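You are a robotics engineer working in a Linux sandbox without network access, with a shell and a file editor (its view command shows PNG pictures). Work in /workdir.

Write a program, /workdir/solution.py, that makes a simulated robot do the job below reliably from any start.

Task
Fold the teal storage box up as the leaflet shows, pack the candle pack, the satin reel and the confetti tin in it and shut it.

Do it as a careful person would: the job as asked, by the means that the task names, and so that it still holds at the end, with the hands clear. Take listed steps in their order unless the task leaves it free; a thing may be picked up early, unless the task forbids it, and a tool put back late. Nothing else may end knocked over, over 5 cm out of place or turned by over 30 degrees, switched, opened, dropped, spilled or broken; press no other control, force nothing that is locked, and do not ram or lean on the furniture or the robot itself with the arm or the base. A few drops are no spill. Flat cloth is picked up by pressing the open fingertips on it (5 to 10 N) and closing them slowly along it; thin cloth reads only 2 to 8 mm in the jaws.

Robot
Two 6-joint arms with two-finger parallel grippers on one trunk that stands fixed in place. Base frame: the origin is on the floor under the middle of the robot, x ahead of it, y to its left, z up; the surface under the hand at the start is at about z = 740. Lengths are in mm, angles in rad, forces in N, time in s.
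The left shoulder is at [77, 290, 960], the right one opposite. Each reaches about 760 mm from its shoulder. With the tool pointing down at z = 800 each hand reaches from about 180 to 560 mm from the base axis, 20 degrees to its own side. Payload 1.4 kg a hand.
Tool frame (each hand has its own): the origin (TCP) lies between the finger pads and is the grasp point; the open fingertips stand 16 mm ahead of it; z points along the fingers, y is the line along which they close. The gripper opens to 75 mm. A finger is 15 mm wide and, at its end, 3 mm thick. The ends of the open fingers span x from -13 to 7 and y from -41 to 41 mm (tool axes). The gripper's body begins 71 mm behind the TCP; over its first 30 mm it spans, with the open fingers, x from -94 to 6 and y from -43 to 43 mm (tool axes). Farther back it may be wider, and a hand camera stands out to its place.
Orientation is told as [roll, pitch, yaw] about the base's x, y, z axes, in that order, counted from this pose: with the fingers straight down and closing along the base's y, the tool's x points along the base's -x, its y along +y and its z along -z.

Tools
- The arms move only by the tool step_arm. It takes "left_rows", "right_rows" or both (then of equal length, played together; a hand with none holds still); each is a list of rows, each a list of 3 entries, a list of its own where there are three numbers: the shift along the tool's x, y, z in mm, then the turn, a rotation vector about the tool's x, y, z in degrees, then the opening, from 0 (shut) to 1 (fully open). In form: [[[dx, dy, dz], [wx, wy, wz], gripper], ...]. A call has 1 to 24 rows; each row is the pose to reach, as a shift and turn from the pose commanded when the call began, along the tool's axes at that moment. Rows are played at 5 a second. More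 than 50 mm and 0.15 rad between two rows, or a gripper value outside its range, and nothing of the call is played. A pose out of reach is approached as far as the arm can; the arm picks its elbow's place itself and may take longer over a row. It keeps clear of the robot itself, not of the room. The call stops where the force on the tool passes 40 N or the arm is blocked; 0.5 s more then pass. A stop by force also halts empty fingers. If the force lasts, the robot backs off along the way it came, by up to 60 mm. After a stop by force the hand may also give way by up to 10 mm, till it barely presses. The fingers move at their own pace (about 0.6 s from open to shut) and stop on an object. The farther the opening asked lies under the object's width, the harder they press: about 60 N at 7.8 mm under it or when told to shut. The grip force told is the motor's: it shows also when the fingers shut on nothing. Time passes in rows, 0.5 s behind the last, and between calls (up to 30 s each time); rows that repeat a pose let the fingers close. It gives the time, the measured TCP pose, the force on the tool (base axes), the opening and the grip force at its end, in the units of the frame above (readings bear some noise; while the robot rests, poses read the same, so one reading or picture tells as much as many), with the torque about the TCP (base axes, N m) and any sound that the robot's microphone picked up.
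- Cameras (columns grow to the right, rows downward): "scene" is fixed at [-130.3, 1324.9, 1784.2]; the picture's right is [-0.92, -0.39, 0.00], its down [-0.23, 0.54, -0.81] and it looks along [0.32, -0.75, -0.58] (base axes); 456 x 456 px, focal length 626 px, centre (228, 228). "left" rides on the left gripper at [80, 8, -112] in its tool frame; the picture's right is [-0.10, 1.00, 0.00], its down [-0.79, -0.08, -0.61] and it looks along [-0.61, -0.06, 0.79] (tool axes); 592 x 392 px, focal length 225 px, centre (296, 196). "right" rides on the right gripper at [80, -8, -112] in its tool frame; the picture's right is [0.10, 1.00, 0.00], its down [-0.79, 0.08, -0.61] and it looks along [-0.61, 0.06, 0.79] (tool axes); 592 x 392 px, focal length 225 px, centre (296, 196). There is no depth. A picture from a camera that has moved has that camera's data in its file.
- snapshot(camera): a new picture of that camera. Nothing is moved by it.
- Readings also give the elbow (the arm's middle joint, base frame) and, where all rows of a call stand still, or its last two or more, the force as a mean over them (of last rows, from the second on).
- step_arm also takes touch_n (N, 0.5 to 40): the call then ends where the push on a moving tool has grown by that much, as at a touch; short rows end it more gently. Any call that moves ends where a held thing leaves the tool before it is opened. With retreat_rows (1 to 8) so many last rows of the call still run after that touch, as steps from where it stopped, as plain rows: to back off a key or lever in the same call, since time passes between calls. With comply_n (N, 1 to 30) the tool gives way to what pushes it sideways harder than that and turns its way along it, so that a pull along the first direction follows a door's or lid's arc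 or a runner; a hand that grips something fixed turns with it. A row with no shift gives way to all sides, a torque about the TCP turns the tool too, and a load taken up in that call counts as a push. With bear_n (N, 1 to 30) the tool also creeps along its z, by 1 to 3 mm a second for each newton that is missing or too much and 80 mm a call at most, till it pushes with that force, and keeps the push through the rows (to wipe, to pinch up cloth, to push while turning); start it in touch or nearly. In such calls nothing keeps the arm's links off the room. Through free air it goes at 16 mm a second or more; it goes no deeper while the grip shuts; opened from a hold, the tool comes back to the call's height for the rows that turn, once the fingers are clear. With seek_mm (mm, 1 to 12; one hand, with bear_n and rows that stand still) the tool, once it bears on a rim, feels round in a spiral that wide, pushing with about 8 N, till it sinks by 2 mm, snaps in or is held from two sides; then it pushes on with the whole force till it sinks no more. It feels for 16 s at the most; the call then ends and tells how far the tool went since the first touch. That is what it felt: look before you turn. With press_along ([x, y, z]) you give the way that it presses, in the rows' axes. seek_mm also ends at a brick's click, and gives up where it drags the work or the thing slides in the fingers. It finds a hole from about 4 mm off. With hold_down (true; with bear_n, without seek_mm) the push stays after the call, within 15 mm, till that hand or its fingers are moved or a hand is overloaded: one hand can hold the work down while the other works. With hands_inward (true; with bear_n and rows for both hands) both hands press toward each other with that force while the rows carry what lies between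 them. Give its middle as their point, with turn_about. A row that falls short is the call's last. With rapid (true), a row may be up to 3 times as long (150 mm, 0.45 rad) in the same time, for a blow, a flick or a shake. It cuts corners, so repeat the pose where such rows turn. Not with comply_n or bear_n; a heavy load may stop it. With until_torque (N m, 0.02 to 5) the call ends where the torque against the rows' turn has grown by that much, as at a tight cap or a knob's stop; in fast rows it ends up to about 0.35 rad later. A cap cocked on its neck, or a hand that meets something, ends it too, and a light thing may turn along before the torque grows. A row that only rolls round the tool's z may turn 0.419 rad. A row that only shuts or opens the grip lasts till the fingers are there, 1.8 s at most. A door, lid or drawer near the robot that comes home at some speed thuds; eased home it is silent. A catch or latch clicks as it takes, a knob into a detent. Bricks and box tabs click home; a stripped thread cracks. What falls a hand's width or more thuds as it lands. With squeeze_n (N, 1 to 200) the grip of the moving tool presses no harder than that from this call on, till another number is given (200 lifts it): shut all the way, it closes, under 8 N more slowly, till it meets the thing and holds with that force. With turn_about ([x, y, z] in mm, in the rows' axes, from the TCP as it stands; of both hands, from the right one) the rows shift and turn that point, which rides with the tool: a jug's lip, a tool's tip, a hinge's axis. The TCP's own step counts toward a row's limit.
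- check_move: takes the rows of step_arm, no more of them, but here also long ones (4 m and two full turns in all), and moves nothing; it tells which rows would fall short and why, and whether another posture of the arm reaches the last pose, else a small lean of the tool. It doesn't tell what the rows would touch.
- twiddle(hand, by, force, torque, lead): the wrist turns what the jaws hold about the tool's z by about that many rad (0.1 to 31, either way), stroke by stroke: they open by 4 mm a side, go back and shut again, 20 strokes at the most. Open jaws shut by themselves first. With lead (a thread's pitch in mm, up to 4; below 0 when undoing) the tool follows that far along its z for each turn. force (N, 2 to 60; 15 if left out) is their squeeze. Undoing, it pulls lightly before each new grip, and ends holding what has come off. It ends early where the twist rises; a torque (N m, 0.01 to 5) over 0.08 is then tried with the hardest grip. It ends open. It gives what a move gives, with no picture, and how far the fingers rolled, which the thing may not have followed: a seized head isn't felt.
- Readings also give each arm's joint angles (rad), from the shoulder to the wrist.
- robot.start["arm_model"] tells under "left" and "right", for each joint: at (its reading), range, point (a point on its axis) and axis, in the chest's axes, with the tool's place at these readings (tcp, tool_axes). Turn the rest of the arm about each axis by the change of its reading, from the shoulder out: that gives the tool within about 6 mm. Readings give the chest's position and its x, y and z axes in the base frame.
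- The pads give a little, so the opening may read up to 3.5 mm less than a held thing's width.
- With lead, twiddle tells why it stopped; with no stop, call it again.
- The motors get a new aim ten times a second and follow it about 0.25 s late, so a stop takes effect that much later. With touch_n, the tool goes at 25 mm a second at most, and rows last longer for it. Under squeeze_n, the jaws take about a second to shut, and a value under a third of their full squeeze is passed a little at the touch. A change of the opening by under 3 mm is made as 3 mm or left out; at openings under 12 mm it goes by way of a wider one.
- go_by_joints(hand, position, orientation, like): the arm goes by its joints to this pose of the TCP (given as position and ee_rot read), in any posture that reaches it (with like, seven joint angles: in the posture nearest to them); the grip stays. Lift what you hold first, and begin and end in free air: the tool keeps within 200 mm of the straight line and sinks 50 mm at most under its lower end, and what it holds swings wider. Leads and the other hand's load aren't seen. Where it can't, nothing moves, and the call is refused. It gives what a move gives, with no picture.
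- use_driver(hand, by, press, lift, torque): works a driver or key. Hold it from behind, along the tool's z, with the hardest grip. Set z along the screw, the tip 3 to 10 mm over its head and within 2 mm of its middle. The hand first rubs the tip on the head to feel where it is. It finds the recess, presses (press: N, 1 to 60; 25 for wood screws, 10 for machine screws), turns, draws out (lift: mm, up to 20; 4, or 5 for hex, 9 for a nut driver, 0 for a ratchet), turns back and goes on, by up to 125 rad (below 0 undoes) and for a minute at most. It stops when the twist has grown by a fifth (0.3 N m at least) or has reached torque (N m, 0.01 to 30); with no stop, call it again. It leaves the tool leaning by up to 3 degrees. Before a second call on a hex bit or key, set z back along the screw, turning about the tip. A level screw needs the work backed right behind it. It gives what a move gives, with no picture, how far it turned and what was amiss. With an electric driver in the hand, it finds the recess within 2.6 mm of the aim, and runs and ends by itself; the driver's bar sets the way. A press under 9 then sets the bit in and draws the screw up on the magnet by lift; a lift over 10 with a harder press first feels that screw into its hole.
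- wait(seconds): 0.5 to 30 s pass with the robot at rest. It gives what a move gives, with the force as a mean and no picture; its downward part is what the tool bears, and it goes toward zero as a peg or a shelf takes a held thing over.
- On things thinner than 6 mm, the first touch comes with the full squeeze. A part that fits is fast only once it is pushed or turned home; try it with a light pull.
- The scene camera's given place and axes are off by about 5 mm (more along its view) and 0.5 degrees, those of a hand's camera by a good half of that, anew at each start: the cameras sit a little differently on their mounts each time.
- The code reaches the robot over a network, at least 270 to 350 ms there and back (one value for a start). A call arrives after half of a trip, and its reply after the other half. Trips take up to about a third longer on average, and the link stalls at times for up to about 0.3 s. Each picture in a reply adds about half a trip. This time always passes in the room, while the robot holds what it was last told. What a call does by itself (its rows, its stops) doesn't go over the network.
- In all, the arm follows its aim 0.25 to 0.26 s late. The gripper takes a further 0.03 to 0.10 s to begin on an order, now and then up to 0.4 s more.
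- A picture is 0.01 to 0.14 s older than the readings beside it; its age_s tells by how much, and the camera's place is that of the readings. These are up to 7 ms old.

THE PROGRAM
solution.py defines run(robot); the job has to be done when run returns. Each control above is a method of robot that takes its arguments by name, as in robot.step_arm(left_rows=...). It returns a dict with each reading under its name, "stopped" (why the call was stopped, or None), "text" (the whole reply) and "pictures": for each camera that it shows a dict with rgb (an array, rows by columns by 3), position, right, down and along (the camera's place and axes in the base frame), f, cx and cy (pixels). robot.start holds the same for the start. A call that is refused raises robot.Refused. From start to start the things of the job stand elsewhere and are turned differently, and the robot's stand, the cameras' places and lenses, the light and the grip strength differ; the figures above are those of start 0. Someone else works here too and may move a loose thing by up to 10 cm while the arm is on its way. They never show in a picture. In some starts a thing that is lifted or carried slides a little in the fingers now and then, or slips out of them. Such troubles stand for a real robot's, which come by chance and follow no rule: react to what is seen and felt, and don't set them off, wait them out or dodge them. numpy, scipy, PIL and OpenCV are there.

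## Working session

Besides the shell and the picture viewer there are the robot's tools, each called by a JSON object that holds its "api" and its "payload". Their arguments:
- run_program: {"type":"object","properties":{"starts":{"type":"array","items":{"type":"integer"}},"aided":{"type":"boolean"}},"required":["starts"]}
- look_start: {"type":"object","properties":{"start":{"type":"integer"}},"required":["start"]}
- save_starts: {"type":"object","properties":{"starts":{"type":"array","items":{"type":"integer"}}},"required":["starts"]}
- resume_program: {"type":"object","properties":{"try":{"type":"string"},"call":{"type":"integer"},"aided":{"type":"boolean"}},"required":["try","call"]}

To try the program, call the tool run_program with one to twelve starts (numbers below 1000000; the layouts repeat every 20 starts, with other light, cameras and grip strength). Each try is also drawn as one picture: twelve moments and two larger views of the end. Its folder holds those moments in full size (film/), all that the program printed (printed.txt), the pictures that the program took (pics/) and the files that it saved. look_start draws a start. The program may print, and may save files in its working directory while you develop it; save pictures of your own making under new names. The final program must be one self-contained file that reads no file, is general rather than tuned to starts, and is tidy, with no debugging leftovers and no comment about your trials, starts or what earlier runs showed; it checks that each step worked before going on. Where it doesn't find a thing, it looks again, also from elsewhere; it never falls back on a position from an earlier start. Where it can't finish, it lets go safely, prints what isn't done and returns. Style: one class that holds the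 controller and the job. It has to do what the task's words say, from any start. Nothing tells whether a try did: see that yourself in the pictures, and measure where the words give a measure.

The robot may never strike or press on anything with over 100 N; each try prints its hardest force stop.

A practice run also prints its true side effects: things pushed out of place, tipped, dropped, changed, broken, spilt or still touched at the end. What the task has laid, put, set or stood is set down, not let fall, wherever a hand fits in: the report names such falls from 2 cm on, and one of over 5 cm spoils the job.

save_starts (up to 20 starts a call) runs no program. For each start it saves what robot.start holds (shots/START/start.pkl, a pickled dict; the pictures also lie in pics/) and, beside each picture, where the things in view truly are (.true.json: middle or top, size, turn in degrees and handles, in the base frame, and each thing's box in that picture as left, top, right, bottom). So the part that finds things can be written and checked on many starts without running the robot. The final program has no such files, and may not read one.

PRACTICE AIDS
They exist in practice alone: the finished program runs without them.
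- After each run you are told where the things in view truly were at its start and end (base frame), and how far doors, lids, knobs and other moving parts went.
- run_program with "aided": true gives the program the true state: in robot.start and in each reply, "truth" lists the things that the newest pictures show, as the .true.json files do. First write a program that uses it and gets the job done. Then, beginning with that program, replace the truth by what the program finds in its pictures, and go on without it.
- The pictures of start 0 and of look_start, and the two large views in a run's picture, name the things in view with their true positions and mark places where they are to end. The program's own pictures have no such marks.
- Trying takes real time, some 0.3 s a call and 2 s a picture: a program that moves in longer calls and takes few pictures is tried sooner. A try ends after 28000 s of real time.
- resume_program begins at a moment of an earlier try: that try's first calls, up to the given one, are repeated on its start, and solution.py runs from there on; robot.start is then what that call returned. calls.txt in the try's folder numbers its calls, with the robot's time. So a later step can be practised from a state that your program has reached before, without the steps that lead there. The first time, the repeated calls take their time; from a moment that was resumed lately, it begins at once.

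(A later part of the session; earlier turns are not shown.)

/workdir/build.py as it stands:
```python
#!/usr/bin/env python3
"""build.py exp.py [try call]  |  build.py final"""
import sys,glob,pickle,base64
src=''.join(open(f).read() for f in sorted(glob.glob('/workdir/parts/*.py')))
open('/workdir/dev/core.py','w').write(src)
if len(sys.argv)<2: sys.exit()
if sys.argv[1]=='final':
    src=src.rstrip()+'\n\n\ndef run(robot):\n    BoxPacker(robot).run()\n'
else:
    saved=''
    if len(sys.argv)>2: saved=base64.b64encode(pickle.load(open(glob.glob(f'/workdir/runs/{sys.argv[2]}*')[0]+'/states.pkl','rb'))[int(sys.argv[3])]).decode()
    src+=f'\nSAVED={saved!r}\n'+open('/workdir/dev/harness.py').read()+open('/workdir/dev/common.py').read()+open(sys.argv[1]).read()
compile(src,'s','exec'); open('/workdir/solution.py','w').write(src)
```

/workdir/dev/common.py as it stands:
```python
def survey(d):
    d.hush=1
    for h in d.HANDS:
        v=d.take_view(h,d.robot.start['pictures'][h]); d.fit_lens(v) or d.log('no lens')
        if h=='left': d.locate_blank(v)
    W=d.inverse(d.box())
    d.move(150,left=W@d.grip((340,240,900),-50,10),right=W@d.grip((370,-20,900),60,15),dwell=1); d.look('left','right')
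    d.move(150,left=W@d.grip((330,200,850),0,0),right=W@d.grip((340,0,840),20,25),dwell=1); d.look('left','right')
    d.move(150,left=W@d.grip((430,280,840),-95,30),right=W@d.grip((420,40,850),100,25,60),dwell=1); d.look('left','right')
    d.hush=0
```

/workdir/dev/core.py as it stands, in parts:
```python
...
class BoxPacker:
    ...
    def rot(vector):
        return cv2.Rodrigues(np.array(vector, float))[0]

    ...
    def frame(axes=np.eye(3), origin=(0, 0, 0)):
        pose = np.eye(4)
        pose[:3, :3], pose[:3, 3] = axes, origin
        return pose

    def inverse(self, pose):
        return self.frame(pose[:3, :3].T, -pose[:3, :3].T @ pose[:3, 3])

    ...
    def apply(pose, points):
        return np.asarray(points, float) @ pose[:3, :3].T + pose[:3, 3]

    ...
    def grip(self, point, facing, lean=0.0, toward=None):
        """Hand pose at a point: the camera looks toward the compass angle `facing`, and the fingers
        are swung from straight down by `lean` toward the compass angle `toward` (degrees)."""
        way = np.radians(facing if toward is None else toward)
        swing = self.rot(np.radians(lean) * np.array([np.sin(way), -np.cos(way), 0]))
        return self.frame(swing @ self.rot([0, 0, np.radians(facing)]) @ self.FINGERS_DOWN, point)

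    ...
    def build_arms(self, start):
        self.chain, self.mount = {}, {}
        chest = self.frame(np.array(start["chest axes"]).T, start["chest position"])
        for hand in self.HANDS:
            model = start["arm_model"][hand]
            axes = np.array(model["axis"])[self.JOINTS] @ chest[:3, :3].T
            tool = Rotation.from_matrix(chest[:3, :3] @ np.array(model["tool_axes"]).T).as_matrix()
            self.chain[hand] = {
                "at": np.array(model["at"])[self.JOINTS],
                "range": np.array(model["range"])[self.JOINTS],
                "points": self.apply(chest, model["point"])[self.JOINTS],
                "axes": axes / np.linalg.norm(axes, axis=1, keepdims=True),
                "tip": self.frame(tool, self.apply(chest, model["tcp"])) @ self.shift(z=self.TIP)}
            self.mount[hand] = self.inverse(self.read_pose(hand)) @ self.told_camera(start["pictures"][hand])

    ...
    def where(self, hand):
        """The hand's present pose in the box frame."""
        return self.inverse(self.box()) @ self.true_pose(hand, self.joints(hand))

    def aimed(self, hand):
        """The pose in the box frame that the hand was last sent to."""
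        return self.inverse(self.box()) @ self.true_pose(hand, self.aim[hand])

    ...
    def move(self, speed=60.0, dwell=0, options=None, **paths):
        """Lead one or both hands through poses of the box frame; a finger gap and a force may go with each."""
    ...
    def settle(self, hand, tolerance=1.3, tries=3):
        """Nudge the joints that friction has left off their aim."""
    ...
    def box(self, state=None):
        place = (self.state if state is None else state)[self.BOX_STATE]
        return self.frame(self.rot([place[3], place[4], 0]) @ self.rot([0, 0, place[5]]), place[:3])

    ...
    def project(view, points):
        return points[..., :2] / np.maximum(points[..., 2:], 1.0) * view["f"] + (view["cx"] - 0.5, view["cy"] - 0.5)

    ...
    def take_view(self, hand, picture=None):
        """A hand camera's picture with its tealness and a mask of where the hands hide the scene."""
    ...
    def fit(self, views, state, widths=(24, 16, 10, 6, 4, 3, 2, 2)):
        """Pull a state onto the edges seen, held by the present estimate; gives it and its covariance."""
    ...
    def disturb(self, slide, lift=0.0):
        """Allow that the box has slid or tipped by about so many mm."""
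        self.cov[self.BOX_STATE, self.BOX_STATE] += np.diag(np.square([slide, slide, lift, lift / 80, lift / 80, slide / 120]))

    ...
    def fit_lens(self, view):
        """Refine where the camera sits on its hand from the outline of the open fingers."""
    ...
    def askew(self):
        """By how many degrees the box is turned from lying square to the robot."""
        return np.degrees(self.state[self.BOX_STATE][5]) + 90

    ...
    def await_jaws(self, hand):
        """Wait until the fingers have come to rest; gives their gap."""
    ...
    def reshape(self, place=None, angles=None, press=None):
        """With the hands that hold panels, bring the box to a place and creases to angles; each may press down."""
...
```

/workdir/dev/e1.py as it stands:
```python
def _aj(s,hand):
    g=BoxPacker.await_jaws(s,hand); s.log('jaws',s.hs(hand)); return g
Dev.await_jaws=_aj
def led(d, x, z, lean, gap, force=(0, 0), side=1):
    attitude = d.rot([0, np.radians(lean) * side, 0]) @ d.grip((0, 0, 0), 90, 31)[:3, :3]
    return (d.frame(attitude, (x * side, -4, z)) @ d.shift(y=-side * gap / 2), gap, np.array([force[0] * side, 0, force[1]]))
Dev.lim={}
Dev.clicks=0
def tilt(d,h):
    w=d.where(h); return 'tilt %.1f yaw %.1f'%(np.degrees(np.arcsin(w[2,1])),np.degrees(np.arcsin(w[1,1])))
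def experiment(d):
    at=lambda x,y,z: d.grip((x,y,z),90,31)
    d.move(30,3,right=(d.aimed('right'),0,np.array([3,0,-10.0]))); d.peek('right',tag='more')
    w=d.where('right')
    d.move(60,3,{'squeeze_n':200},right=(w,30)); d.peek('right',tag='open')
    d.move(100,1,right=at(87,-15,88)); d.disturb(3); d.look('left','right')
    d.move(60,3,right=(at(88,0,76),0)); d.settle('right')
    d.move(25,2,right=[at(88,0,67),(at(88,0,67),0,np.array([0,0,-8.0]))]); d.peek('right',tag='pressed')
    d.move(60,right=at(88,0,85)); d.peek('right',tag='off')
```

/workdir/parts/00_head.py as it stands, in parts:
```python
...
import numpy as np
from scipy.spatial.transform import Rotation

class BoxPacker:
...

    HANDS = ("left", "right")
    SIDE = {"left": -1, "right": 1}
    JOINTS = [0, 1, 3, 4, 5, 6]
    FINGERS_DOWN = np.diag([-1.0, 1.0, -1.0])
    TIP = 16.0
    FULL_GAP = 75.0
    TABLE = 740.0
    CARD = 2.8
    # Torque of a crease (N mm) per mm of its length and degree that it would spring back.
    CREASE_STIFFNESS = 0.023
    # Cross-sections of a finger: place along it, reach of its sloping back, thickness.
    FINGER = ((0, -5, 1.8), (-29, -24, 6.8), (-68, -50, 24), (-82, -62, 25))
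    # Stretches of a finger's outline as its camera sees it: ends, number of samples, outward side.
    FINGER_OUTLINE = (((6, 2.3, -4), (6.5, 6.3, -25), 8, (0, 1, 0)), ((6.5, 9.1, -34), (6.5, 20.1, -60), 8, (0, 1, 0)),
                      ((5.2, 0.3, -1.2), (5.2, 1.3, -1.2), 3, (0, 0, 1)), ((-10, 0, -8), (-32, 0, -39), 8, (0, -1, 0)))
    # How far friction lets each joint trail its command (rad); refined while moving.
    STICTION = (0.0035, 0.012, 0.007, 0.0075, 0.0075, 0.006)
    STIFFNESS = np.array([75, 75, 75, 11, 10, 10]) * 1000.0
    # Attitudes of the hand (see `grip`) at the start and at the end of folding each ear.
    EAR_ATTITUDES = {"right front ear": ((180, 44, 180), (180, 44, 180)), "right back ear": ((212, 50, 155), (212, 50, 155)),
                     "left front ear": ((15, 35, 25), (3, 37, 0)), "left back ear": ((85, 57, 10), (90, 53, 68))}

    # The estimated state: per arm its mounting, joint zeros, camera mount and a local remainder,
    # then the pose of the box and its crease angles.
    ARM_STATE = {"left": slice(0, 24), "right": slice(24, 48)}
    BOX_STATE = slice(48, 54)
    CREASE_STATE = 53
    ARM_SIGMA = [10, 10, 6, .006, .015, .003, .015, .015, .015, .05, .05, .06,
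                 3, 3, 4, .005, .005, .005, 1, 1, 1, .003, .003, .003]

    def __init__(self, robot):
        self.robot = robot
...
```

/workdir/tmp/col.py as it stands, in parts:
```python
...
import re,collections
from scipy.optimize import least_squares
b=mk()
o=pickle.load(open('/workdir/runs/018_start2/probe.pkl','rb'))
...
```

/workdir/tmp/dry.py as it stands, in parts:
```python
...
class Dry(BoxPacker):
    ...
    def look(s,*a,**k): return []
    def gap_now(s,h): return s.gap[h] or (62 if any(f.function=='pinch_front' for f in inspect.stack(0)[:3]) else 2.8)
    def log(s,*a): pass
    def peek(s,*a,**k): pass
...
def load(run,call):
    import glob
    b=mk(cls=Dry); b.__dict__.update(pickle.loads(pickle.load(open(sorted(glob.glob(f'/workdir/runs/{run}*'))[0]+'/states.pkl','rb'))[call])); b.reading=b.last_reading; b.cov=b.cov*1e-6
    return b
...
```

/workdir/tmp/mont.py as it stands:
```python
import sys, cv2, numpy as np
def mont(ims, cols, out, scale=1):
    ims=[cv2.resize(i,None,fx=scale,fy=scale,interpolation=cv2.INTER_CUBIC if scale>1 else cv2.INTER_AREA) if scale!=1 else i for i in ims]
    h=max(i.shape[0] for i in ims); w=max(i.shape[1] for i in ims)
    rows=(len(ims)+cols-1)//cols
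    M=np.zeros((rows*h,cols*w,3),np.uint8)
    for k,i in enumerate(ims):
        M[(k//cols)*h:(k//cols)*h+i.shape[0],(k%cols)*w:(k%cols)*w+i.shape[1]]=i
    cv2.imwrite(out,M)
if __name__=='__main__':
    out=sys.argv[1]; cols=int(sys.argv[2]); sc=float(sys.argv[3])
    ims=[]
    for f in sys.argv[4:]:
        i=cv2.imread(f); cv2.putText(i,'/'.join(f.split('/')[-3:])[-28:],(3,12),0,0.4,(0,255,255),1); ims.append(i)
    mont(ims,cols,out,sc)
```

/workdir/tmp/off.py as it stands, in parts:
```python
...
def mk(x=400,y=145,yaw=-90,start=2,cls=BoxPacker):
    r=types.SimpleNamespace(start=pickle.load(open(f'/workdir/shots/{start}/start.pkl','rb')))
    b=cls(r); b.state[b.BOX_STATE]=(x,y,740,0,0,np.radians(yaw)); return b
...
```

{"api": "resume_program", "payload": {"try": "058_start0", "call": 212, "aided": true}}

```text
start 0: the program ran to its end; ended at 362 s after 15 calls; force stops 0; side effects: box left side is still touched; box left inner is still touched; picture: runs/059_start0/film.png
truly, at the start (base frame, mm): teal storage box middle [388.0, 138.0, 741.0], turned -102.0 degrees; candle pack middle [543.0, -152.0, 753.0], turned -80.0 degrees; teal storage box inside top [392.0, 137.0, 743.0], turned -102.0 degrees; satin reel middle [448.0, -162.0, 754.0], turned -93.0 degrees; confetti tin middle [369.0, -172.0, 754.0], turned -73.0 degrees; parts tray middle [463.0, -161.0, 745.0], turned -83.0 degrees; teal storage box front wall middle [303.0, 156.0, 741.0], turned to 0.0 degrees (shut 90.0, open 0.0); teal storage box right inner wall middle [347.0, -49.0, 741.0], turned to 0.0 degrees (shut 90.0, open 0.0); teal storage box right front ear middle [280.0, 44.0, 741.0], turned to -0.0 degrees (shut 90.0, open 0.0); teal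 storage box right wall top middle [354.0, -17.0, 741.0], turned to 0.0 degrees (shut 90.0, open 0.0); teal storage box right outer wall middle [361.0, 16.0, 741.0], turned to -0.0 degrees (shut 90.0, open 0.0); teal storage box left front ear middle [329.0, 268.0, 741.0], turned to -0.0 degrees (shut 90.0, open 0.0); teal storage box right back ear middle [447.0, 7.0, 741.0], turned to 0.0 degrees (shut 90.0, open 0.0); teal storage box back wall middle [473.0, 119.0, 741.0], turned to -0.0 degrees (shut 90.0, open 0.0); teal storage box left outer wall middle [414.0, 259.0, 741.0], turned to -0.0 degrees (shut 90.0, open 0.0); teal storage box left wall top middle [421.0, 292.0, 741.0], turned to 0.0 degrees (shut 90.0, open 0.0)
truly, at the end (base frame, mm): teal storage box middle [390.0, 158.0, 741.0], turned -89.0 degrees; candle pack middle [543.0, -152.0, 753.0], turned -80.0 degrees; teal storage box inside top [394.0, 158.0, 743.0], turned -89.0 degrees; satin reel middle [448.0, -162.0, 754.0], turned -93.0 degrees; confetti tin middle [369.0, -172.0, 754.0], turned -73.0 degrees; teal storage box left inner wall middle [388.0, 244.0, 773.0], turned to 99.2 degrees (shut 90.0, open 0.0); teal storage box left outer wall middle [388.0, 251.0, 772.0], turned to 90.0 degrees (shut 90.0, open 0.0); teal storage box left front ear middle [356.0, 247.0, 771.0], turned to 89.6 degrees (shut 90.0, open 0.0); teal storage box left wall top middle [388.0, 247.0, 803.0], turned to 81.2 degrees (shut 90.0, open 0.0); teal storage box right wall top middle [392.0, 68.0, 803.0], turned to 80.5 degrees (shut 90.0, open 0.0); teal storage box right inner wall middle [392.0, 71.0, 774.0], turned to 98.8 degrees (shut 90.0, open 0.0); teal storage box right outer wall middle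 [392.0, 64.0, 772.0], turned to 89.6 degrees (shut 90.0, open 0.0); teal storage box right front ear middle [360.0, 67.0, 771.0], turned to 89.5 degrees (shut 90.0, open 0.0); teal storage box right lid wing middle [449.0, 55.0, 858.0], turned to 0.5 degrees (shut 90.0, open 0.0); teal storage box front wall middle [333.0, 156.0, 772.0], turned to 89.0 degrees (shut 90.0, open 0.0); teal storage box left lid wing middle [443.0, 264.0, 858.0], turned to 0.4 degrees (shut 90.0, open 0.0)
truly, parts that move: teal storage box front wall turns from 90 (shut) to 0 (open) degrees: 0 at the start, 0 to 89 on the way, 89 at the end; teal storage box right inner wall turns from 90 (shut) to 0 (open) degrees: 0 at the start, 0 to 109.1 on the way, 98.8 at the end; teal storage box right front ear turns from 90 (shut) to 0 (open) degrees: -0 at the start, -0 to 90 on the way, 89.5 at the end; teal storage box right wall top turns from 90 (shut) to 0 (open) degrees: 0 at the start, 0 to 98.4 on the way, 80.5 at the end; teal storage box right outer wall turns from 90 (shut) to 0 (open) degrees: -0 at the start, -0 to 90.4 on the way, 89.6 at the end; teal storage box left front ear turns from 90 (shut) to 0 (open) degrees: -0 at the start, -0 to 89.8 on the way, 89.6 at the end; teal storage box right back ear turns from 90 (shut) to 0 (open) degrees: 0 at the start, 0 to 0 on the way, 0 at the end; teal storage box back wall turns from 90 (shut) to 0 (open) degrees: -0 at the start, -0 to 90.1 on the way, 90.1 at the end
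```

```bash
cd /workdir && ./L 0 | sed 's/ | l \[[^|]*//; s/L[a-z]*=[0-9]* //g'
```

```text
/workdir/runs/059_start0
[214] more box 390,158,742 y-89 t0 B=90 F=87 Rfe=90 Ri=100 Ro=90 Rt=79 | r [93.7 -4.5 27.4] off[ 3.3 -2.2 -2.7] F[ 1  0 10] g14.3
[216] open box 390,158,741 y-89 t0 B=90 F=88 Ri=99 Ro=89 Rt=79 | r [95.7 -6.9 22.6] off[ 1.9 -2.4 -4.9] F[ 3 -2  0] g29.9
[225] pressed box 390,158,741 y-89 t0 F=89 Rfe=89 Ri=98 Ro=89 Rt=80 | r [88.5 -1.8 66.1] off[ 0.5 -1.8 -0.9] F[-1  0 10] g0.0
[227] off box 390,158,741 y-89 t0 F=89 Rfe=89 Ri=98 Ro=89 Rt=80 | r [89.8 -2.4 78.6] off[ 1.8 -2.4 -6.4] F[-5  3 -1] g0.0
[227] end 361.0 cpu 1
```

```bash
cd /workdir/tmp && ls ../shots | tr '\n' ' '; ls ../shots/0 ../shots/0/pics; python3 - <<'EOF'
import json,cv2,numpy as np,glob
from mont import mont
ims=[]
for s in range(20):
    f=glob.glob(f'../shots/{s}/pics/*right.png')[0]; T=json.load(open(f.replace('.png','.true.json')))
    T=T if isinstance(T,list) else T.get('things',T)
    if s==0: print([t for t in T if 'box' not in t['name']])
    bs=np.array([ [v for k,v in t.items() if 'box' in k][0] for t in T if t['name'] in('candle pack','satin reel','confetti tin')])
    c=((bs[:,:2].min(0)+bs[:,2:].max(0))/2)
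    ims.append(cv2.resize(cv2.getRectSubPix(cv2.imread(f),(110,160),tuple(map(float,c))),None,fx=1.3,fy=1.3))
mont(ims,10,'a.png',1)
EOF
```

```text
0 1 10 11 12 13 14 15 16 17 18 19 2 3 4 5 6 7 8 9 ../shots/0:
pics
start.pkl

../shots/0/pics:
000_left.json
000_left.png
000_left.true.json
000_right.json
000_right.png
000_right.true.json
000_scene.json
000_scene.png
000_scene.true.json
[{'name': 'candle pack', 'centre': [543.0, -152.0, 753.0], 'size': [50.0, 80.0, 18.0], 'yaw': -80.0, 'tilt': 0, 'foot_top_z': [744.0, 762.0], 'box': [294, 171, 325, 214]}, {'name': 'satin reel', 'centre': [448.0, -162.0, 754.0], 'size': [48.0, 48.0, 20.0], 'yaw': -93.0, 'tilt': 0, 'foot_top_z': [744.0, 764.0], 'box': [294, 128, 327, 163]}, {'name': 'confetti tin', 'centre': [369.0, -172.0, 754.0], 'size': [48.0, 48.0, 20.0], 'yaw': -73.0, 'tilt': 0, 'foot_top_z': [744.0, 764.0], 'box': [291, 67, 329, 110]}, {'name': 'parts tray', 'centre': [463.0, -161.0, 745.0], 'size': [130.0, 280.0, 11.0], 'yaw': -83.0, 'tilt': 0, 'foot_top_z': [740.0, 751.0], 'box': [255, 43, 363, 218]}]
```

View /workdir/tmp/a.png

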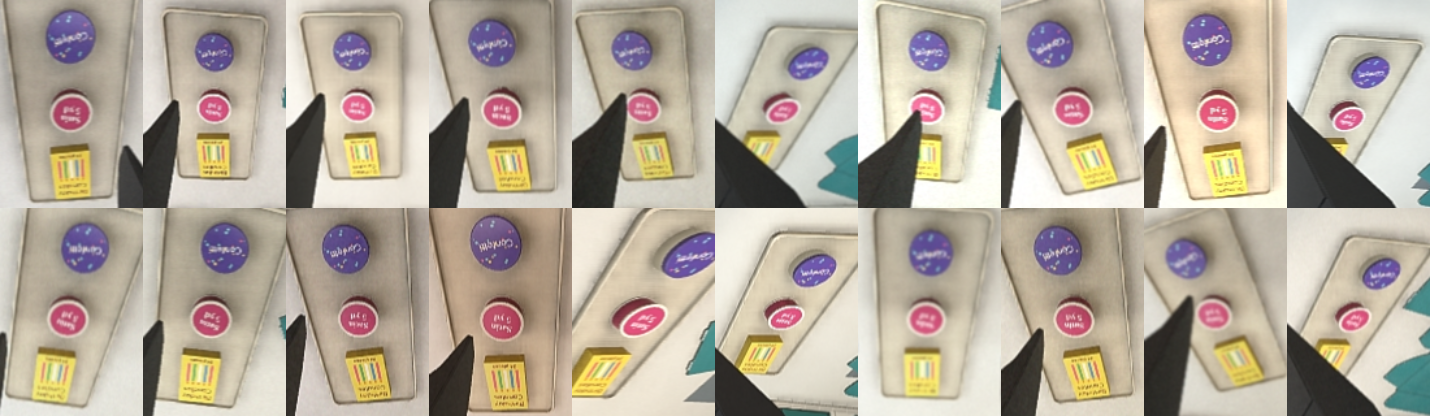

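```bash
cd /workdir/tmp && python3 - <<'EOF'
import json,cv2,numpy as np,glob
R={}
for s in range(20):
    f=glob.glob(f'../shots/{s}/pics/*right.png')[0]; T=json.load(open(f.replace('.png','.true.json')))
    T=T if isinstance(T,list) else T.get('things',T)
    hsv=cv2.cvtColor(cv2.GaussianBlur(cv2.imread(f),(0,0),.7),cv2.COLOR_BGR2HSV)
    for t in T:
        l,u,r,b=t['box']; p=hsv[max(u,0):b,max(l,0):r].reshape(-1,3)
        if t['name'] in('candle pack','satin reel','confetti tin'):
            p=p[(p[:,1]>90)&(p[:,2]>60)]; R.setdefault(t['name'],[]).append(np.r_[np.percentile(p[:,0],[20,50,80]),np.percentile(p[:,1],[20,50,80]),np.median(p[:,2])])
        if t['name']=='parts tray': p=p[p[:,2]>90]; R.setdefault(t['name'],[]).append(np.r_[np.percentile(p[:,0],[20,50,80]),np.percentile(p[:,1],[20,50,70]),np.median(p[:,2])])
for k,v in R.items(): v=np.array(v); print(k,v.min(0),v.max(0))
from mont import mont
mont([cv2.imread(glob.glob(f'../shots/{s}/pics/*scene.png')[0]) for s in (1,7,12)]+[cv2.imread(glob.glob(f'../shots/{s}/pics/*scene.png')[0]) for s in (13,16,19)],3,'a.png',.9)
EOF
```

```text
Traceback (most recent call last):
  File "<stdin>", line 8, in <module>
KeyError: 'box'
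```

View /workdir/tmp/a.png

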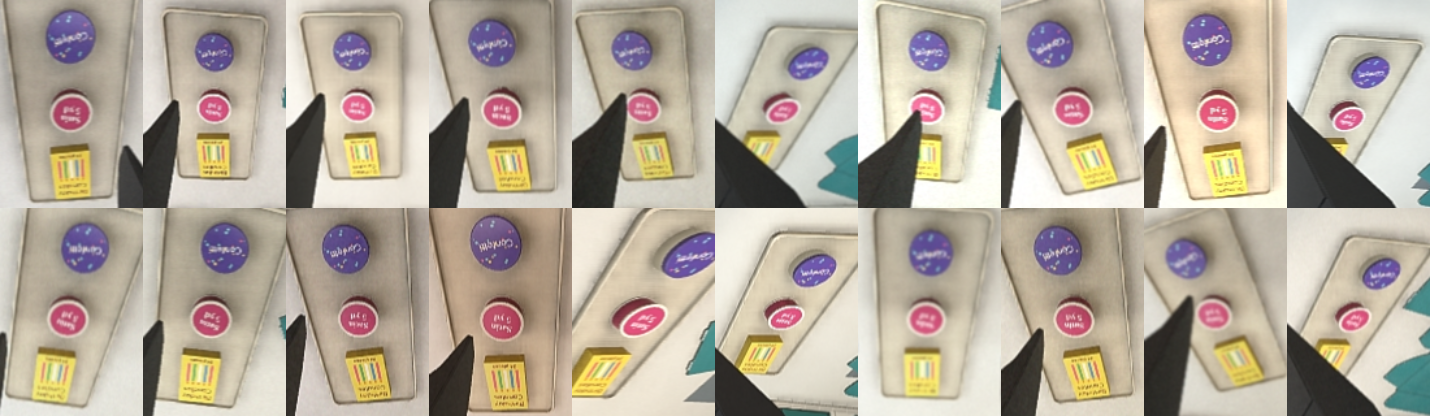

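```bash
cd /workdir/tmp && python3 - <<'EOF'
import json,cv2,numpy as np,glob
R={};N=set()
for s in range(20):
    f=glob.glob(f'../shots/{s}/pics/*right.png')[0]; T=json.load(open(f.replace('.png','.true.json')))
    T=T if isinstance(T,list) else T.get('things',T)
    hsv=cv2.cvtColor(cv2.GaussianBlur(cv2.imread(f),(0,0),.7),cv2.COLOR_BGR2HSV)
    for t in T:
        if 'teal' in t['name']: continue
        N.add(t['name'])
        l,u,r,b=t['box']; p=hsv[max(u,0):b,max(l,0):r].reshape(-1,3)
        if t['name'] in('candle pack','satin reel','confetti tin'):
            p=p[(p[:,1]>90)&(p[:,2]>60)]; R.setdefault(t['name'],[]).append(np.r_[np.percentile(p[:,0],[20,50,80]),np.percentile(p[:,1],[20,50,80]),np.median(p[:,2])])
        if t['name']=='parts tray': p=p[p[:,2]>90]; R.setdefault(t['name'],[]).append(np.r_[np.percentile(p[:,0],[20,50,80]),np.percentile(p[:,1],[20,50,70]),np.median(p[:,2])])
for k,v in R.items(): v=np.array(v); print(k,v.min(0),v.max(0))
print(N)
from mont import mont
mont([cv2.imread(glob.glob(f'../shots/{s}/pics/*scene.png')[0])[60:330,:380] for s in (1,7,12,13,16,19)],3,'a.png',1)
EOF
```

```text
candle pack [ 19.  21.  23. 111. 129. 142. 149.] [ 26.  28.  29. 138. 160. 174. 243.]
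satin reel [168. 169. 171. 101. 117. 133. 170.] [173.  174.  175.  116.  143.5 159.  240. ]
confetti tin [123. 126. 127.  94. 100. 106. 121.] [133. 134. 135. 104. 119. 130. 179.]
parts tray [ 15.  15.  16.  15.  34.  38. 168.] [ 23.  25.  30.  62.  69.  72. 227.]
{'confetti tin', 'satin reel', 'candle pack', 'parts tray'}
```

View /workdir/tmp/a.png

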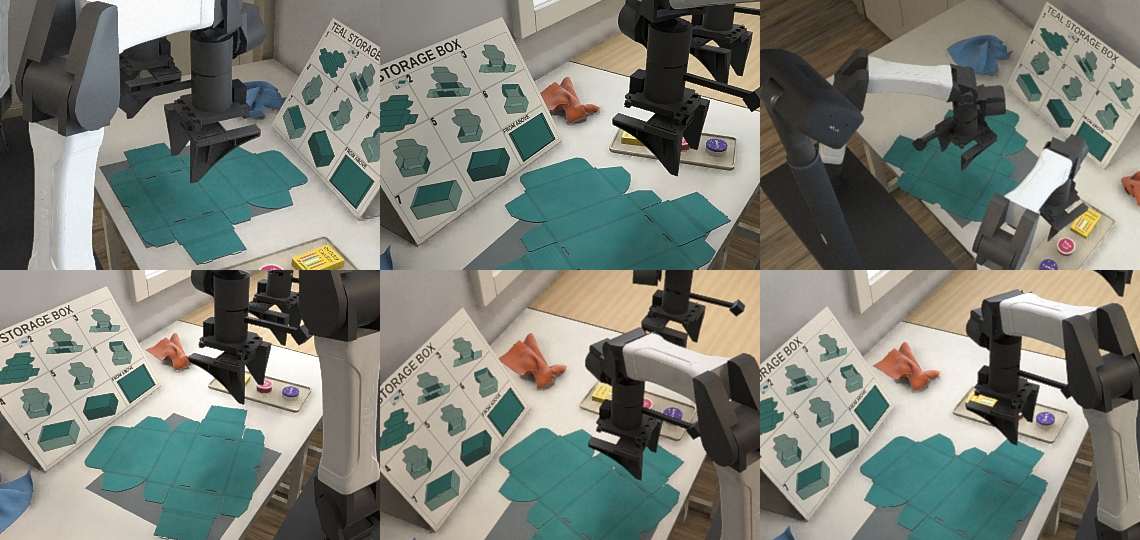

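```bash
cd /workdir && cat > parts/80_goods.py <<'EOF'

    # ------------------------------------------------------------------ the goods

    def good_solid(self, name):
        """Corner points of the coloured part of a good, from the middle of its foot."""
        good = self.GOODS[name]
        if "length" in good:
            plan = [(x * good["width"] / 2, y * good["length"] / 2) for x in (-1, 1) for y in (-1, 1)]
        else:
            plan = self.COMPASS * good["width"] / 2
        return np.array([(x, y, z) for x, y in plan for z in good["heights"]])

    def patches(self, view, name):
        """The patches of a good's colour in a view: how far each reaches in each direction, and where that is not cut off."""
        rgb = cv2.GaussianBlur(view["rgb"].astype(np.float32), (0, 0), 0.8)
        white = np.median(rgb[rgb.min(2) >= np.percentile(rgb.min(2), 75)], axis=0)
        hue, saturation, value = cv2.split(cv2.cvtColor(rgb / white, cv2.COLOR_RGB2HSV))
        mask = (np.abs(hue - self.GOODS[name]["hue"]) < 17) & (saturation > 0.33) & (value > 0.12) & (view["hidden"] == 0)
        mask = cv2.morphologyEx(mask.astype(np.uint8), cv2.MORPH_OPEN, np.ones((3, 3)))
        mask = cv2.morphologyEx(mask, cv2.MORPH_CLOSE, np.ones((7, 7)))
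        cut = cv2.dilate(view["hidden"], np.ones((5, 5)), borderValue=1)
        found = []
        for contour in sorted(cv2.findContours(mask, cv2.RETR_EXTERNAL, cv2.CHAIN_APPROX_NONE)[0], key=cv2.contourArea)[:-5:-1]:
            extremes = contour[(contour[:, 0] @ self.COMPASS.T).argmax(0), 0]
            if cv2.contourArea(contour) > 60:
                found.append({"view": view, "reach": (extremes * self.COMPASS).sum(1) + 0.3,
                              "free": cut[extremes[:, 1], extremes[:, 0]] == 0, "middle": extremes.mean(0)})
        return found

    def fit_good(self, name, patches):
        """The place (x, y, z, yaw in the room) that gives a good the outlines of these patches, and their misfit."""
        solid, floor = self.good_solid(name), self.TABLE + 3.5
        cameras = [self.camera(patch["view"]) for patch in patches]
        view, eye = patches[0]["view"], cameras[0][:3, 3]
        ray = cameras[0][:3, :3] @ np.r_[patches[0]["middle"] - (view["cx"], view["cy"]), view["f"]]
        guess = eye + ray * (floor + 12 - eye[2]) / min(ray[2], -1)

        def misfit(place):
            corners, parts = solid @ self.rot([0, 0, place[3]]).T + place[:3], [[place[2] - floor]]
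            for patch, camera in zip(patches, cameras):
                local = self.apply(self.inverse(camera), corners)
                beyond = (self.project(patch["view"], local) @ self.COMPASS.T).max(0) - patch["reach"]
                parts.append(np.where(patch["free"], beyond, np.minimum(beyond, 0)) * local[:, 2].mean() / view["f"])
            return np.concatenate(parts)

        yaws = (-1.6, -0.6, 0.5) if "length" in self.GOODS[name] else (0,)
        best = min((least_squares(misfit, (*guess[:2], floor, yaw), loss="soft_l1", x_scale=(9, 9, 9, 0.3), max_nfev=25)
                    for yaw in yaws), key=lambda fit: fit.cost)
        return best.x, np.abs(best.fun).sum() / max(1, sum(patch["free"].sum() for patch in patches))

    def spot_good(self, name, view):
        """Where a good shows in a view, and its patch there, or nothing."""
        for patch in self.patches(view, name):
            if patch["free"].mean() > 0.6:
                place, misfit = self.fit_good(name, [patch])
                if misfit < 2.5 and place[0] > 230:
                    return place, patch
        return None
EOF
python3 - <<'EOF'
p='parts/00_head.py'; s=open(p).read()
s=s.replace("from scipy.spatial","from scipy.optimize import least_squares\nfrom scipy.spatial")
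s=s.replace('''
    # The estimated state:''','''    # The coloured part of each good, its place in the box and how far the hand leans to put it there.
    GOODS = {"confetti tin": {"hue": 255, "width": 48, "heights": (13, 20), "slot": (30, 28), "lean": 40},
             "satin reel": {"hue": 336, "width": 43, "heights": (1, 20), "slot": (30, -24), "lean": 20},
             "candle pack": {"hue": 53, "width": 50, "length": 80, "heights": (0, 18), "slot": (-30, 2), "lean": 33}}
    COMPASS = np.array([(np.cos(a), np.sin(a)) for a in np.arange(32) * np.pi / 16])

    # The estimated state:''')
open(p,'w').write(s)
EOF
./build.py; cd tmp; cat > g1.py <<'EOF'
from off import *
import json,glob,time
for s in range(20):
    b=mk(start=s); v=b.take_view('right',b.robot.start['pictures']['right'])
    T=json.load(open(f'../shots/{s}/pics/000_right.true.json')); T={t['name']:t for t in (T if isinstance(T,list) else T['things'])}
    o=[];t0=time.time()
    for n in b.GOODS:
        P=b.patches(v,n); 
        r=[(b.fit_good(n,[p]),p['free'].mean()) for p in P]
        o.append(' '.join('%d,%d,%d y%d m%.1f f%.1f;'%(*(x[0][:3]-np.r_[T[n]['centre'][:2],744]),(np.degrees(x[0][3])-T[n]['yaw']+90)%180-90 if 'pack' in n else 0,x[1],f) for x,f in r))
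    print(s,' | '.join(o),'%.2f'%(time.time()-t0))
EOF
python3 g1.py
```

```text
0 0,-6,-19 y0 m1.2 f1.0; | 14,0,-37 y0 m2.9 f1.0; | 0,0,-13 y1 m1.0 f1.0; 0.18
1 5,-6,-16 y0 m1.2 f1.0; | 25,-6,-33 y0 m3.1 f1.0; | 2,-2,-1 y1 m0.5 f1.0; 0.17
2 14,0,-20 y0 m1.4 f1.0; | 38,-2,-38 y0 m3.4 f1.0; | 15,1,0 y0 m0.8 f1.0; -327,-286,0 y-35 m9.6 f0.5; 0.15
3 2,2,-12 y0 m1.0 f1.0; | 21,-7,-19 y0 m3.4 f0.8; | 8,-11,0 y-5 m0.6 f1.0; 0.13
4 18,-6,-25 y0 m1.6 f1.0; | 12,-3,0 y0 m3.5 f0.6; | 12,6,-2 y3 m0.7 f0.8; -321,-298,0 y-31 m4.3 f0.5; 0.16
5 -1,24,-33 y0 m2.2 f1.0; | 10,31,-41 y0 m3.6 f1.0; | -13,2,-2 y5 m3.0 f0.7; 0.19
6 1,-24,-41 y0 m2.1 f1.0; | -5,-30,0 y0 m2.4 f0.5; | -301,342,-132 y87 m8.9 f1.0; -16,-35,-1 y-4 m1.0 f0.5; -313,14,-576 y-89 m28.1 f1.0; -297,429,-1 y60 m39.5 f1.0; 0.29
7 23,-4,-14 y0 m1.0 f1.0; | 43,1,-30 y0 m2.8 f1.0; | 19,9,3 y3 m0.8 f1.0; 0.16
8 -2,-10,-18 y0 m1.1 f1.0; | 13,-9,-37 y0 m2.9 f1.0; | -3,-7,-12 y1 m0.9 f1.0; 0.19
9 12,4,-22 y0 m1.6 f1.0; | 18,3,-24 y0 m2.4 f1.0; | -15,-37,0 y82 m0.5 f0.3; 0.17
10 8,-6,-18 y0 m1.1 f1.0; | 27,-7,-37 y0 m3.0 f1.0; | 10,-8,-7 y0 m1.0 f1.0; 0.16
11 2,-8,-16 y0 m1.0 f1.0; | 20,-14,-34 y0 m2.8 f1.0; | 3,-19,-7 y-2 m0.9 f1.0; 0.14
12 6,7,-10 y0 m0.8 f1.0; | 24,8,-25 y0 m2.7 f1.0; | 7,11,1 y0 m0.6 f1.0; 0.19
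13 -2,-6,-14 y0 m1.1 f1.0; | 13,-9,-27 y0 m2.4 f1.0; | -4,-5,0 y0 m0.4 f0.8; 0.17
14 -23,25,-20 y0 m1.4 f1.0; | -22,22,-14 y0 m1.0 f1.0; | -24,22,-10 y4 m0.8 f1.0; 0.13
15 -15,31,-17 y0 m1.4 f1.0; | -19,24,-13 y0 m1.6 f1.0; | -31,14,-1 y6 m2.0 f0.6; 0.14
16 2,0,-19 y0 m1.2 f1.0; | 24,4,-41 y0 m3.3 f1.0; | 8,8,-15 y2 m1.3 f1.0; 0.13
17 3,-8,-19 y0 m1.2 f1.0; | 23,-8,-40 y0 m3.2 f1.0; | 2,-3,-13 y1 m0.9 f1.0; 0.16
18 19,2,-28 y0 m1.6 f1.0; | 18,1,-1 y0 m4.0 f0.7; | 17,7,0 y0 m0.8 f1.0; 0.13
19 12,19,-41 y0 m2.2 f1.0; | 16,14,-35 y0 m2.3 f1.0; | -2,-7,-1 y10 m3.3 f0.6; 0.15
```

```bash
cd /workdir && cat > parts/80_goods.py <<'EOF'

    # ------------------------------------------------------------------ the goods

    def patches(self, view, name):
        """The outlines of the largest patches of a good's colour in a view."""
        rgb = cv2.GaussianBlur(view["rgb"].astype(np.float32), (0, 0), 0.8)
        white = np.median(rgb[rgb.min(2) >= np.percentile(rgb.min(2), 85)], axis=0)
        hue, saturation, value = cv2.split(cv2.cvtColor(rgb / white, cv2.COLOR_RGB2HSV))
        mask = (np.abs(hue - self.GOODS[name]["hue"]) < 18) & (saturation > 0.3) & (value > 0.12) & (view["hidden"] == 0)
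        mask = cv2.morphologyEx(mask.astype(np.uint8), cv2.MORPH_CLOSE, np.ones((7, 7)))
        mask = cv2.morphologyEx(mask, cv2.MORPH_OPEN, np.ones((3, 3)))
        contours = cv2.findContours(mask, cv2.RETR_EXTERNAL, cv2.CHAIN_APPROX_NONE)[0]
        return [c[:, 0] for c in sorted(contours, key=cv2.contourArea)[:-5:-1] if cv2.contourArea(c) > 60]

    def fit_good(self, name, view, contour):
        """The place (x, y and yaw in the room) that gives a good this outline, and by how many mm it misfits."""
        good = self.GOODS[name]
        plan = np.multiply([(1, 1), (1, -1), (-1, 1), (-1, -1)] if good["oblong"] else self.COMPASS, good["half size"])
        solid = np.array([(x, y, z) for x, y in plan for z in good["heights"]])
        extremes = contour[(contour @ self.COMPASS.T).argmax(0)]
        free = cv2.dilate(view["hidden"], np.ones((5, 5)), borderValue=1)[extremes[:, 1], extremes[:, 0]] == 0
        camera = self.camera(view)
        ray = camera[:3, :3] @ np.r_[extremes.mean(0) - (view["cx"], view["cy"]), view["f"]]
        guess = camera[:3, 3] + ray * (self.FLOOR + 12 - camera[2, 3]) / min(ray[2], -1)

        def misfit(place):
            local = self.apply(self.inverse(camera) @ self.frame(self.rot([0, 0, place[2]]), (*place[:2], self.FLOOR)), solid)
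            beyond = (self.project(view, local) @ self.COMPASS.T).max(0) - (extremes * self.COMPASS).sum(1) - 1
            return np.where(free, beyond, np.minimum(beyond, 0)) * local[:, 2].mean() / view["f"]

        best = min((least_squares(misfit, (*guess[:2], yaw), loss="soft_l1", x_scale=(9, 9, 0.3), max_nfev=25)
                    for yaw in ((-1.6, -0.6, 0.5) if good["oblong"] else (0,))), key=lambda fit: fit.cost)
        return best.x, np.abs(best.fun).sum() / free.sum() if free.mean() > 0.55 else np.inf

    def spot_good(self, name, view):
        """Where a view shows a good, as x, y and yaw (degrees) in the box frame, or None."""
        for contour in self.patches(view, name):
            (x, y, yaw), misfit = self.fit_good(name, view, contour)
            if misfit < 3.5 and x > 230:
                return np.r_[self.apply(self.inverse(self.box()), (x, y, self.FLOOR))[:2], np.degrees(yaw) + 90 - self.askew()]
        return None
EOF
python3 - <<'EOF'
p='parts/00_head.py'; s=open(p).read()
a=s.index('    GOODS'); b=s.index('    COMPASS')
s=s[:a]+'''    GOODS = {
        "confetti tin": {"hue": 255, "oblong": False, "half size": 24, "heights": (14, 20), "slot": (30, 28), "lean": 40},
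        "satin reel": {"hue": 336, "oblong": False, "half size": 21, "heights": (2, 20), "slot": (30, -24), "lean": 20},
        "candle pack": {"hue": 53, "oblong": True, "half size": (25, 40), "heights": (0, 18), "slot": (-30, 2), "lean": 33}}
'''+s[b:]
s=s.replace("    CARD = 2.8\n","    CARD = 2.8\n    FLOOR = 743.5\n")
open(p,'w').write(s)
EOF
./build.py; cd tmp; cat > g1.py <<'EOF'
from off import *
import json,glob,time
for s in range(20):
    b=mk(start=s); v=b.take_view('right',b.robot.start['pictures']['right']); b.fit_lens(v)
    T=json.load(open(f'../shots/{s}/pics/000_right.true.json')); T={t['name']:t for t in (T if isinstance(T,list) else T['things'])}
    o=[];t0=time.time()
    for n in b.GOODS:
        r=[b.fit_good(n,v,p) for p in b.patches(v,n)]
        o.append(' '.join('%d,%d y%d m%.1f;'%(*(x[0][:2]-T[n]['centre'][:2]),(np.degrees(x[0][2])-T[n]['yaw']+90)%180-90 if 'pack' in n else 0,x[1]) for x in r))
    print(s,' | '.join(o),'%.2f'%(time.time()-t0))
EOF
python3 g1.py
```

```text
0 -5,-5 y0 m0.5; | -2,-2 y0 m1.8; | -8,0 y0 m0.6; 342,-554 y82 m18.6; 0.22
1 2,-5 y0 m0.4; | 7,-5 y0 m1.7; | -342,319 y-3 minf; 4,-1 y2 m1.7; 339,-624 y85 minf; -281,66 y78 m31.0; 0.32
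2 10,1 y0 m0.3; | 18,0 y0 m1.7; | 17,1 y2 m2.6; -305,292 y46 m12.8; -273,251 y52 m26.5; -359,454 y-83 m9.2; 0.31
3 -1,7 y0 m0.4; | 8,-1 y0 m2.3; | -276,239 y69 m6.8; 7,-8 y-3 m1.9; 269,-557 y72 m66.1; -236,360 y43 m25.3; 0.32
4 8,0 y0 m0.7; | 14,1 y0 minf; | 325,-591 y17 minf; 10,9 y2 m2.3; -295,268 y53 m21.3; -282,107 y72 m26.1; 0.26
5 -11,-2 y0 m1.2; | -12,-1 y0 m0.7; | -341,29 y-4 m17.0; -12,3 y7 minf; 362,-891 y-87 m14.1; 384,-1043 y-56 m7.9; 0.30
6 -11,-17 y0 m1.1; | -5,-28 y0 minf; | -347,299 y-8 minf; -322,-3 y81 m35.8; 165,-505 y79 minf; -15,-32 y-3 minf; 0.29
7 15,-1 y0 m0.3; | 21,3 y0 m1.8; | 17,11 y6 m2.2; 478,-562 y75 m43.4; -324,196 y39 m24.2; 547,-795 y-85 minf; 0.29
8 -6,-10 y0 m0.8; | -3,-9 y0 m2.2; | 99,-374 y78 m41.4; -11,-9 y1 m1.3; 365,887 y-45 m53.8; 149,-594 y61 minf; 0.27
9 6,-9 y0 m0.6; | 7,-11 y0 m0.8; | -309,51 y-81 m4.5; -297,187 y84 minf; 7,-12 y4 minf; 0.16
10 0,-7 y0 m0.5; | 4,-7 y0 m1.9; | 1,-8 y0 m0.8; -308,212 y10 m7.0; -297,363 y-79 m8.3; 417,-612 y-25 m7.1; 0.19
11 1,-8 y0 m0.2; | 6,-13 y0 m1.6; | 3,-20 y-2 m1.0; 325,-520 y-88 m83.7; 361,-713 y69 minf; 0.16
12 3,9 y0 m0.3; | 9,10 y0 m1.7; | 284,-561 y11 m79.4; 6,12 y1 m2.1; 0.18
13 -1,-3 y0 m0.3; | 3,-4 y0 m1.6; | 0,-4 y0 m1.9; 358,-575 y-38 m6.2; 353,-444 y-21 m4.9; 354,-676 y87 m3.6; 0.22
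14 -30,1 y0 m0.8; | -31,4 y0 m0.5; | -32,10 y4 m0.7; 355,-884 y89 m46.1; 377,-1016 y-38 m16.2; 0.26
15 -24,16 y0 m0.6; | -29,13 y0 m0.7; | 147,-887 y80 minf; -36,10 y0 minf; 0.17
16 -3,-1 y0 m0.6; | 0,3 y0 m2.3; | -4,7 y2 m0.8; 300,-606 y84 minf; 0.21
17 -5,-6 y0 m0.4; | -2,-6 y0 m2.2; | 241,-507 y76 minf; -9,-5 y0 m0.6; -346,171 y27 minf; 0.25
18 7,9 y0 m1.0; | 17,5 y0 m2.4; | 299,-586 y64 m98.9; 16,8 y1 m2.2; 0.16
19 -4,-14 y0 m1.3; | -3,-13 y0 m0.6; | -324,50 y-6 minf; 294,-1007 y82 minf; -4,-12 y2 minf; 0.18
```

```bash
cd /workdir && python3 - <<'EOF'
p='parts/00_head.py'; s=open(p).read()
a=s.index('    GOODS'); b=s.index('    COMPASS')
s=s[:a]+'''    GOODS = {
        "confetti tin": {"colour": (255, 0.3), "oblong": False, "half size": 24, "heights": (14, 20), "slot": (30, 28), "lean": 40},
        "satin reel": {"colour": (336, 0.3), "oblong": False, "half size": 20.5, "heights": (5, 20), "slot": (30, -24), "lean": 20},
        "candle pack": {"colour": (53, 0.4), "oblong": True, "half size": (25, 40), "heights": (0, 18), "slot": (-30, 2), "lean": 33}}
'''+s[b:]
open(p,'w').write(s)
p='parts/80_goods.py'; s=open(p).read()
s=s.replace('''        mask = (np.abs(hue - self.GOODS[name]["hue"]) < 18) & (saturation > 0.3)''','''        its_hue, palest = self.GOODS[name]["colour"]
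        mask = (np.abs(hue - its_hue) < 18) & (saturation > palest)''')
s=s.replace("if misfit < 3.5 and x > 230:","if misfit < 3.5 and 235 < x < 720 and abs(y) < 600:")
s+='''
    def over_good(self, spot, lean, height=0.0, back=0.0):
        """Hand pose that takes a good lying at x, y and yaw, or waits above and before it."""
        heading = self.frame(self.rot([0, 0, np.radians(spot[2])]), (*spot[:2], self.FLOOR - self.TABLE))
        return heading @ self.grip((0, 4 - back, 7.5 + height), 90, lean)

    def find_good(self, name):
        """Look for a good from one place after another."""
        room = self.inverse(self.box())
        for x, y, facing in ((430, -170, 0), (430, -20, 20), (400, -320, -10), (320, -120, 0)):
            self.move(170, 1, right=(room @ self.grip((x, y, 860), facing, 10), self.FULL_GAP))
            spot = self.spot_good(name, self.look("right")[0])
            if spot is not None:
                return spot
        raise RuntimeError(f"the {name} is not to be seen")

    def pick_good(self, name):
        """Close in on a good, looking again at each stage, and lift it; tells how it is turned in the hand."""
        good, spot = self.GOODS[name], self.find_good(name)

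        def headed(spot):
            return np.r_[spot[:2], (spot[2] + 70) % 180 - 70 if good["oblong"] else -self.askew()]

        self.move(150, 1, right=self.over_good(headed(spot), 14, 55, 12))
        spot = self.spot_good(name, self.look("right")[0])
        if spot is None:
            raise RuntimeError(f"the {name} has gone from its place")
        spot = headed(spot)
        self.move(120, 1, right=self.over_good(spot, good["lean"], 28))
        self.settle("right")
        nearer = self.spot_good(name, self.take_view("right"))
        self.log(name, spot, nearer, [self.apply(self.inverse(self.box()), t["centre"]) for t in self.truth if t["name"] == name])
        if nearer is None or np.linalg.norm((headed(nearer) - spot) * (1, 0.6, 0.5)) > 9:
            raise RuntimeError(f"the {name} has moved")
        self.move(50, 1, right=self.over_good(spot, good["lean"]))
        self.settle("right")
        self.move(100, 4, {"squeeze_n": 25}, right=(self.aimed("right"), 0))
        self.await_jaws("right")
        self.move(80, right=self.over_good(spot, good["lean"], 30))
        self.check_load(name)
        return spot

    def check_load(self, name):
        if not 38 < self.gap_now("right") < 56:
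            raise RuntimeError(f"the {name} is not in the hand")

    def stow_good(self, name):
        """Fetch a good and set it down on its place in the box."""
        good = self.GOODS[name]
        (x, y), lean = good["slot"], good["lean"]
        self.pick_good(name)
        self.disturb(3)
        self.look("left")
        entry = np.clip(y, -22, 8)
        self.move(130, right=[self.over_good((along, entry, 0), lean, height) for along, height in ((165, 32), (135, 80))])
        self.check_load(name)
        self.move(110, 1, right=self.over_good((x, entry, 0), lean, 78))
        self.check_load(name)
        self.look("left", "right")
        self.move(60, right=[self.over_good((x, min(y - 3, entry), 0), lean, height) for height in (50, 5)])
        self.move(30, 1, right=(self.over_good((x, y, 0), lean, -1), 0, np.array([0, 0, -2.0])))
        self.peek("left", "right", tag="down")
        self.move(40, 3, right=(self.aimed("right"), self.gap_now("right") + 9))
        self.move(90, 0, {"squeeze_n": 200}, right=[self.over_good((x, y, 0), lean, 25), self.over_good((x, entry - 15, 0), lean, 80)])
        self.peek("left", "right", tag="up")
        self.log([self.apply(self.inverse(self.box()), t["centre"]) for t in self.truth if t["name"] in self.GOODS])
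        self.move(150, right=self.over_good((190, entry - 25, 0), lean, 90))
'''
open(p,'w').write(s)
EOF
cat >> tmp/dry.py <<'EOF'
SPOT={'confetti tin':(369,-172,-73),'satin reel':(448,-162,-93),'candle pack':(543,-152,-80)}
def _sg(s,n,v):
    x,y,a=SPOT[n]; return np.r_[s.apply(s.inverse(s.box()),(x,y,743))[:2],a+90-s.askew()]
Dry.spot_good=_sg; Dry.look=lambda s,*a:[0,0]; Dry.take_view=lambda s,*a:0; Dry.check_load=lambda s,n:0; Dry.truth=[]
EOF
N=30 ./D "d.let_go('left',30); d.move(120,left=d.shift(-60,0,40)@d.aimed('left'),right=d.shift(90,-20,20)@d.aimed('right')); d.move(150,left=(d.grip((-190,-30,130),20,12),75))
for n in d.GOODS: d.stow_good(n)
" 059 227
```

```text
stow_good:move(30, 1, right=(self.ove r j2 55@2 pl 74 tb 34 pan -1 lid/fing@2 arm 42
stow_good:move(40, 3, right=(self.aim r j2 55@0 pl 90 tb 34 pan -1 lid/fing@0 arm 51
stow_good:move(90, 0, {"squeeze_n": 2 r j4 47@3 pl 61 tb 47 pan -1 lid/fing@0 arm 50
Traceback (most recent call last):
  File "/workdir/tmp/d2.py", line 3, in <module>
    Dev=type('X',(),{}); exec(open('../dev/hooks.py').read()); exec(open('code.txt').read())
                                                               ~~~~^^^^^^^^^^^^^^^^^^^^^^^^^
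  File "<string>", line 2, in <module>
  File "/workdir/dev/core.py", line 1012, in stow_good
    self.move(110, 1, right=self.over_good((x, entry, 0), lean, 78))
    ~~~~~~~~~^^^^^^^^^^^^^^^^^^^^^^^^^^^^^^^^^^^^^^^^^^^^^^^^^^^^^^^
  File "/workdir/dev/core.py", line 257, in move
    raise RuntimeError(f"the {hand} hand cannot reach {pose[:3, 3].round()}")
RuntimeError: the right hand cannot reach [-30.   6.  89.]
```

```bash
cd /workdir && sed -i 's/"slot": (30, 28), "lean": 40/"slot": (30, 27), "lean": 43/' parts/00_head.py && N=30 ./D "d.move(120,right=d.shift(170,-20,20)@d.aimed('right')); d.reshape(d.place(390,90)); d.let_go('left',30); d.move(120,left=d.shift(-60,0,40)@d.aimed('left')); d.move(150,left=(d.grip((-200,-30,130),20,14),75)); d.look('left','right')
for n in d.GOODS: d.stow_good(n)
" 059 227
```

```text
reshape:move(60, 1, **{hand: [(self l j3 32@0 pl 39 tb 59 pan -1 Li/fing@1 arm 162
stow_good:move(30, 1, right=(self.ove r j5 54@0 pl 65 tb 26 pan 2 lid/fing@2 arm 53
stow_good:move(40, 3, right=(self.aim r j5 54@0 pl 80 tb 26 pan 2 lid/fing@0 arm 60
stow_good:move(90, 0, {"squeeze_n": 2 r j5 52@3 pl 50 tb 39 pan 2 lid/fing@0 arm 58
stow_good:move(60, right=[self.over_g r j4 40@0 pl 63 tb 50 pan 9 tuck/fing@0 arm 7
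stow_good:move(30, 1, right=(self.ove r j4 51@0 pl 61 tb 44 pan 8 lid/fing@1 arm 10
stow_good:move(40, 3, right=(self.aim r j4 51@0 pl 66 tb 44 pan 8 lid/fing@0 arm 12
stow_good:move(90, 0, {"squeeze_n": 2 r j4 39@3 pl 61 tb 57 pan 8 lid/fing@0 arm 7
```

```bash
cd /workdir && sed -i 's/(-200,-30,130),20,14/(-225,-30,130),20,14/' dev/e1.py && ./build.py dev/e1.py 059 227
```

```text
(no output)
```

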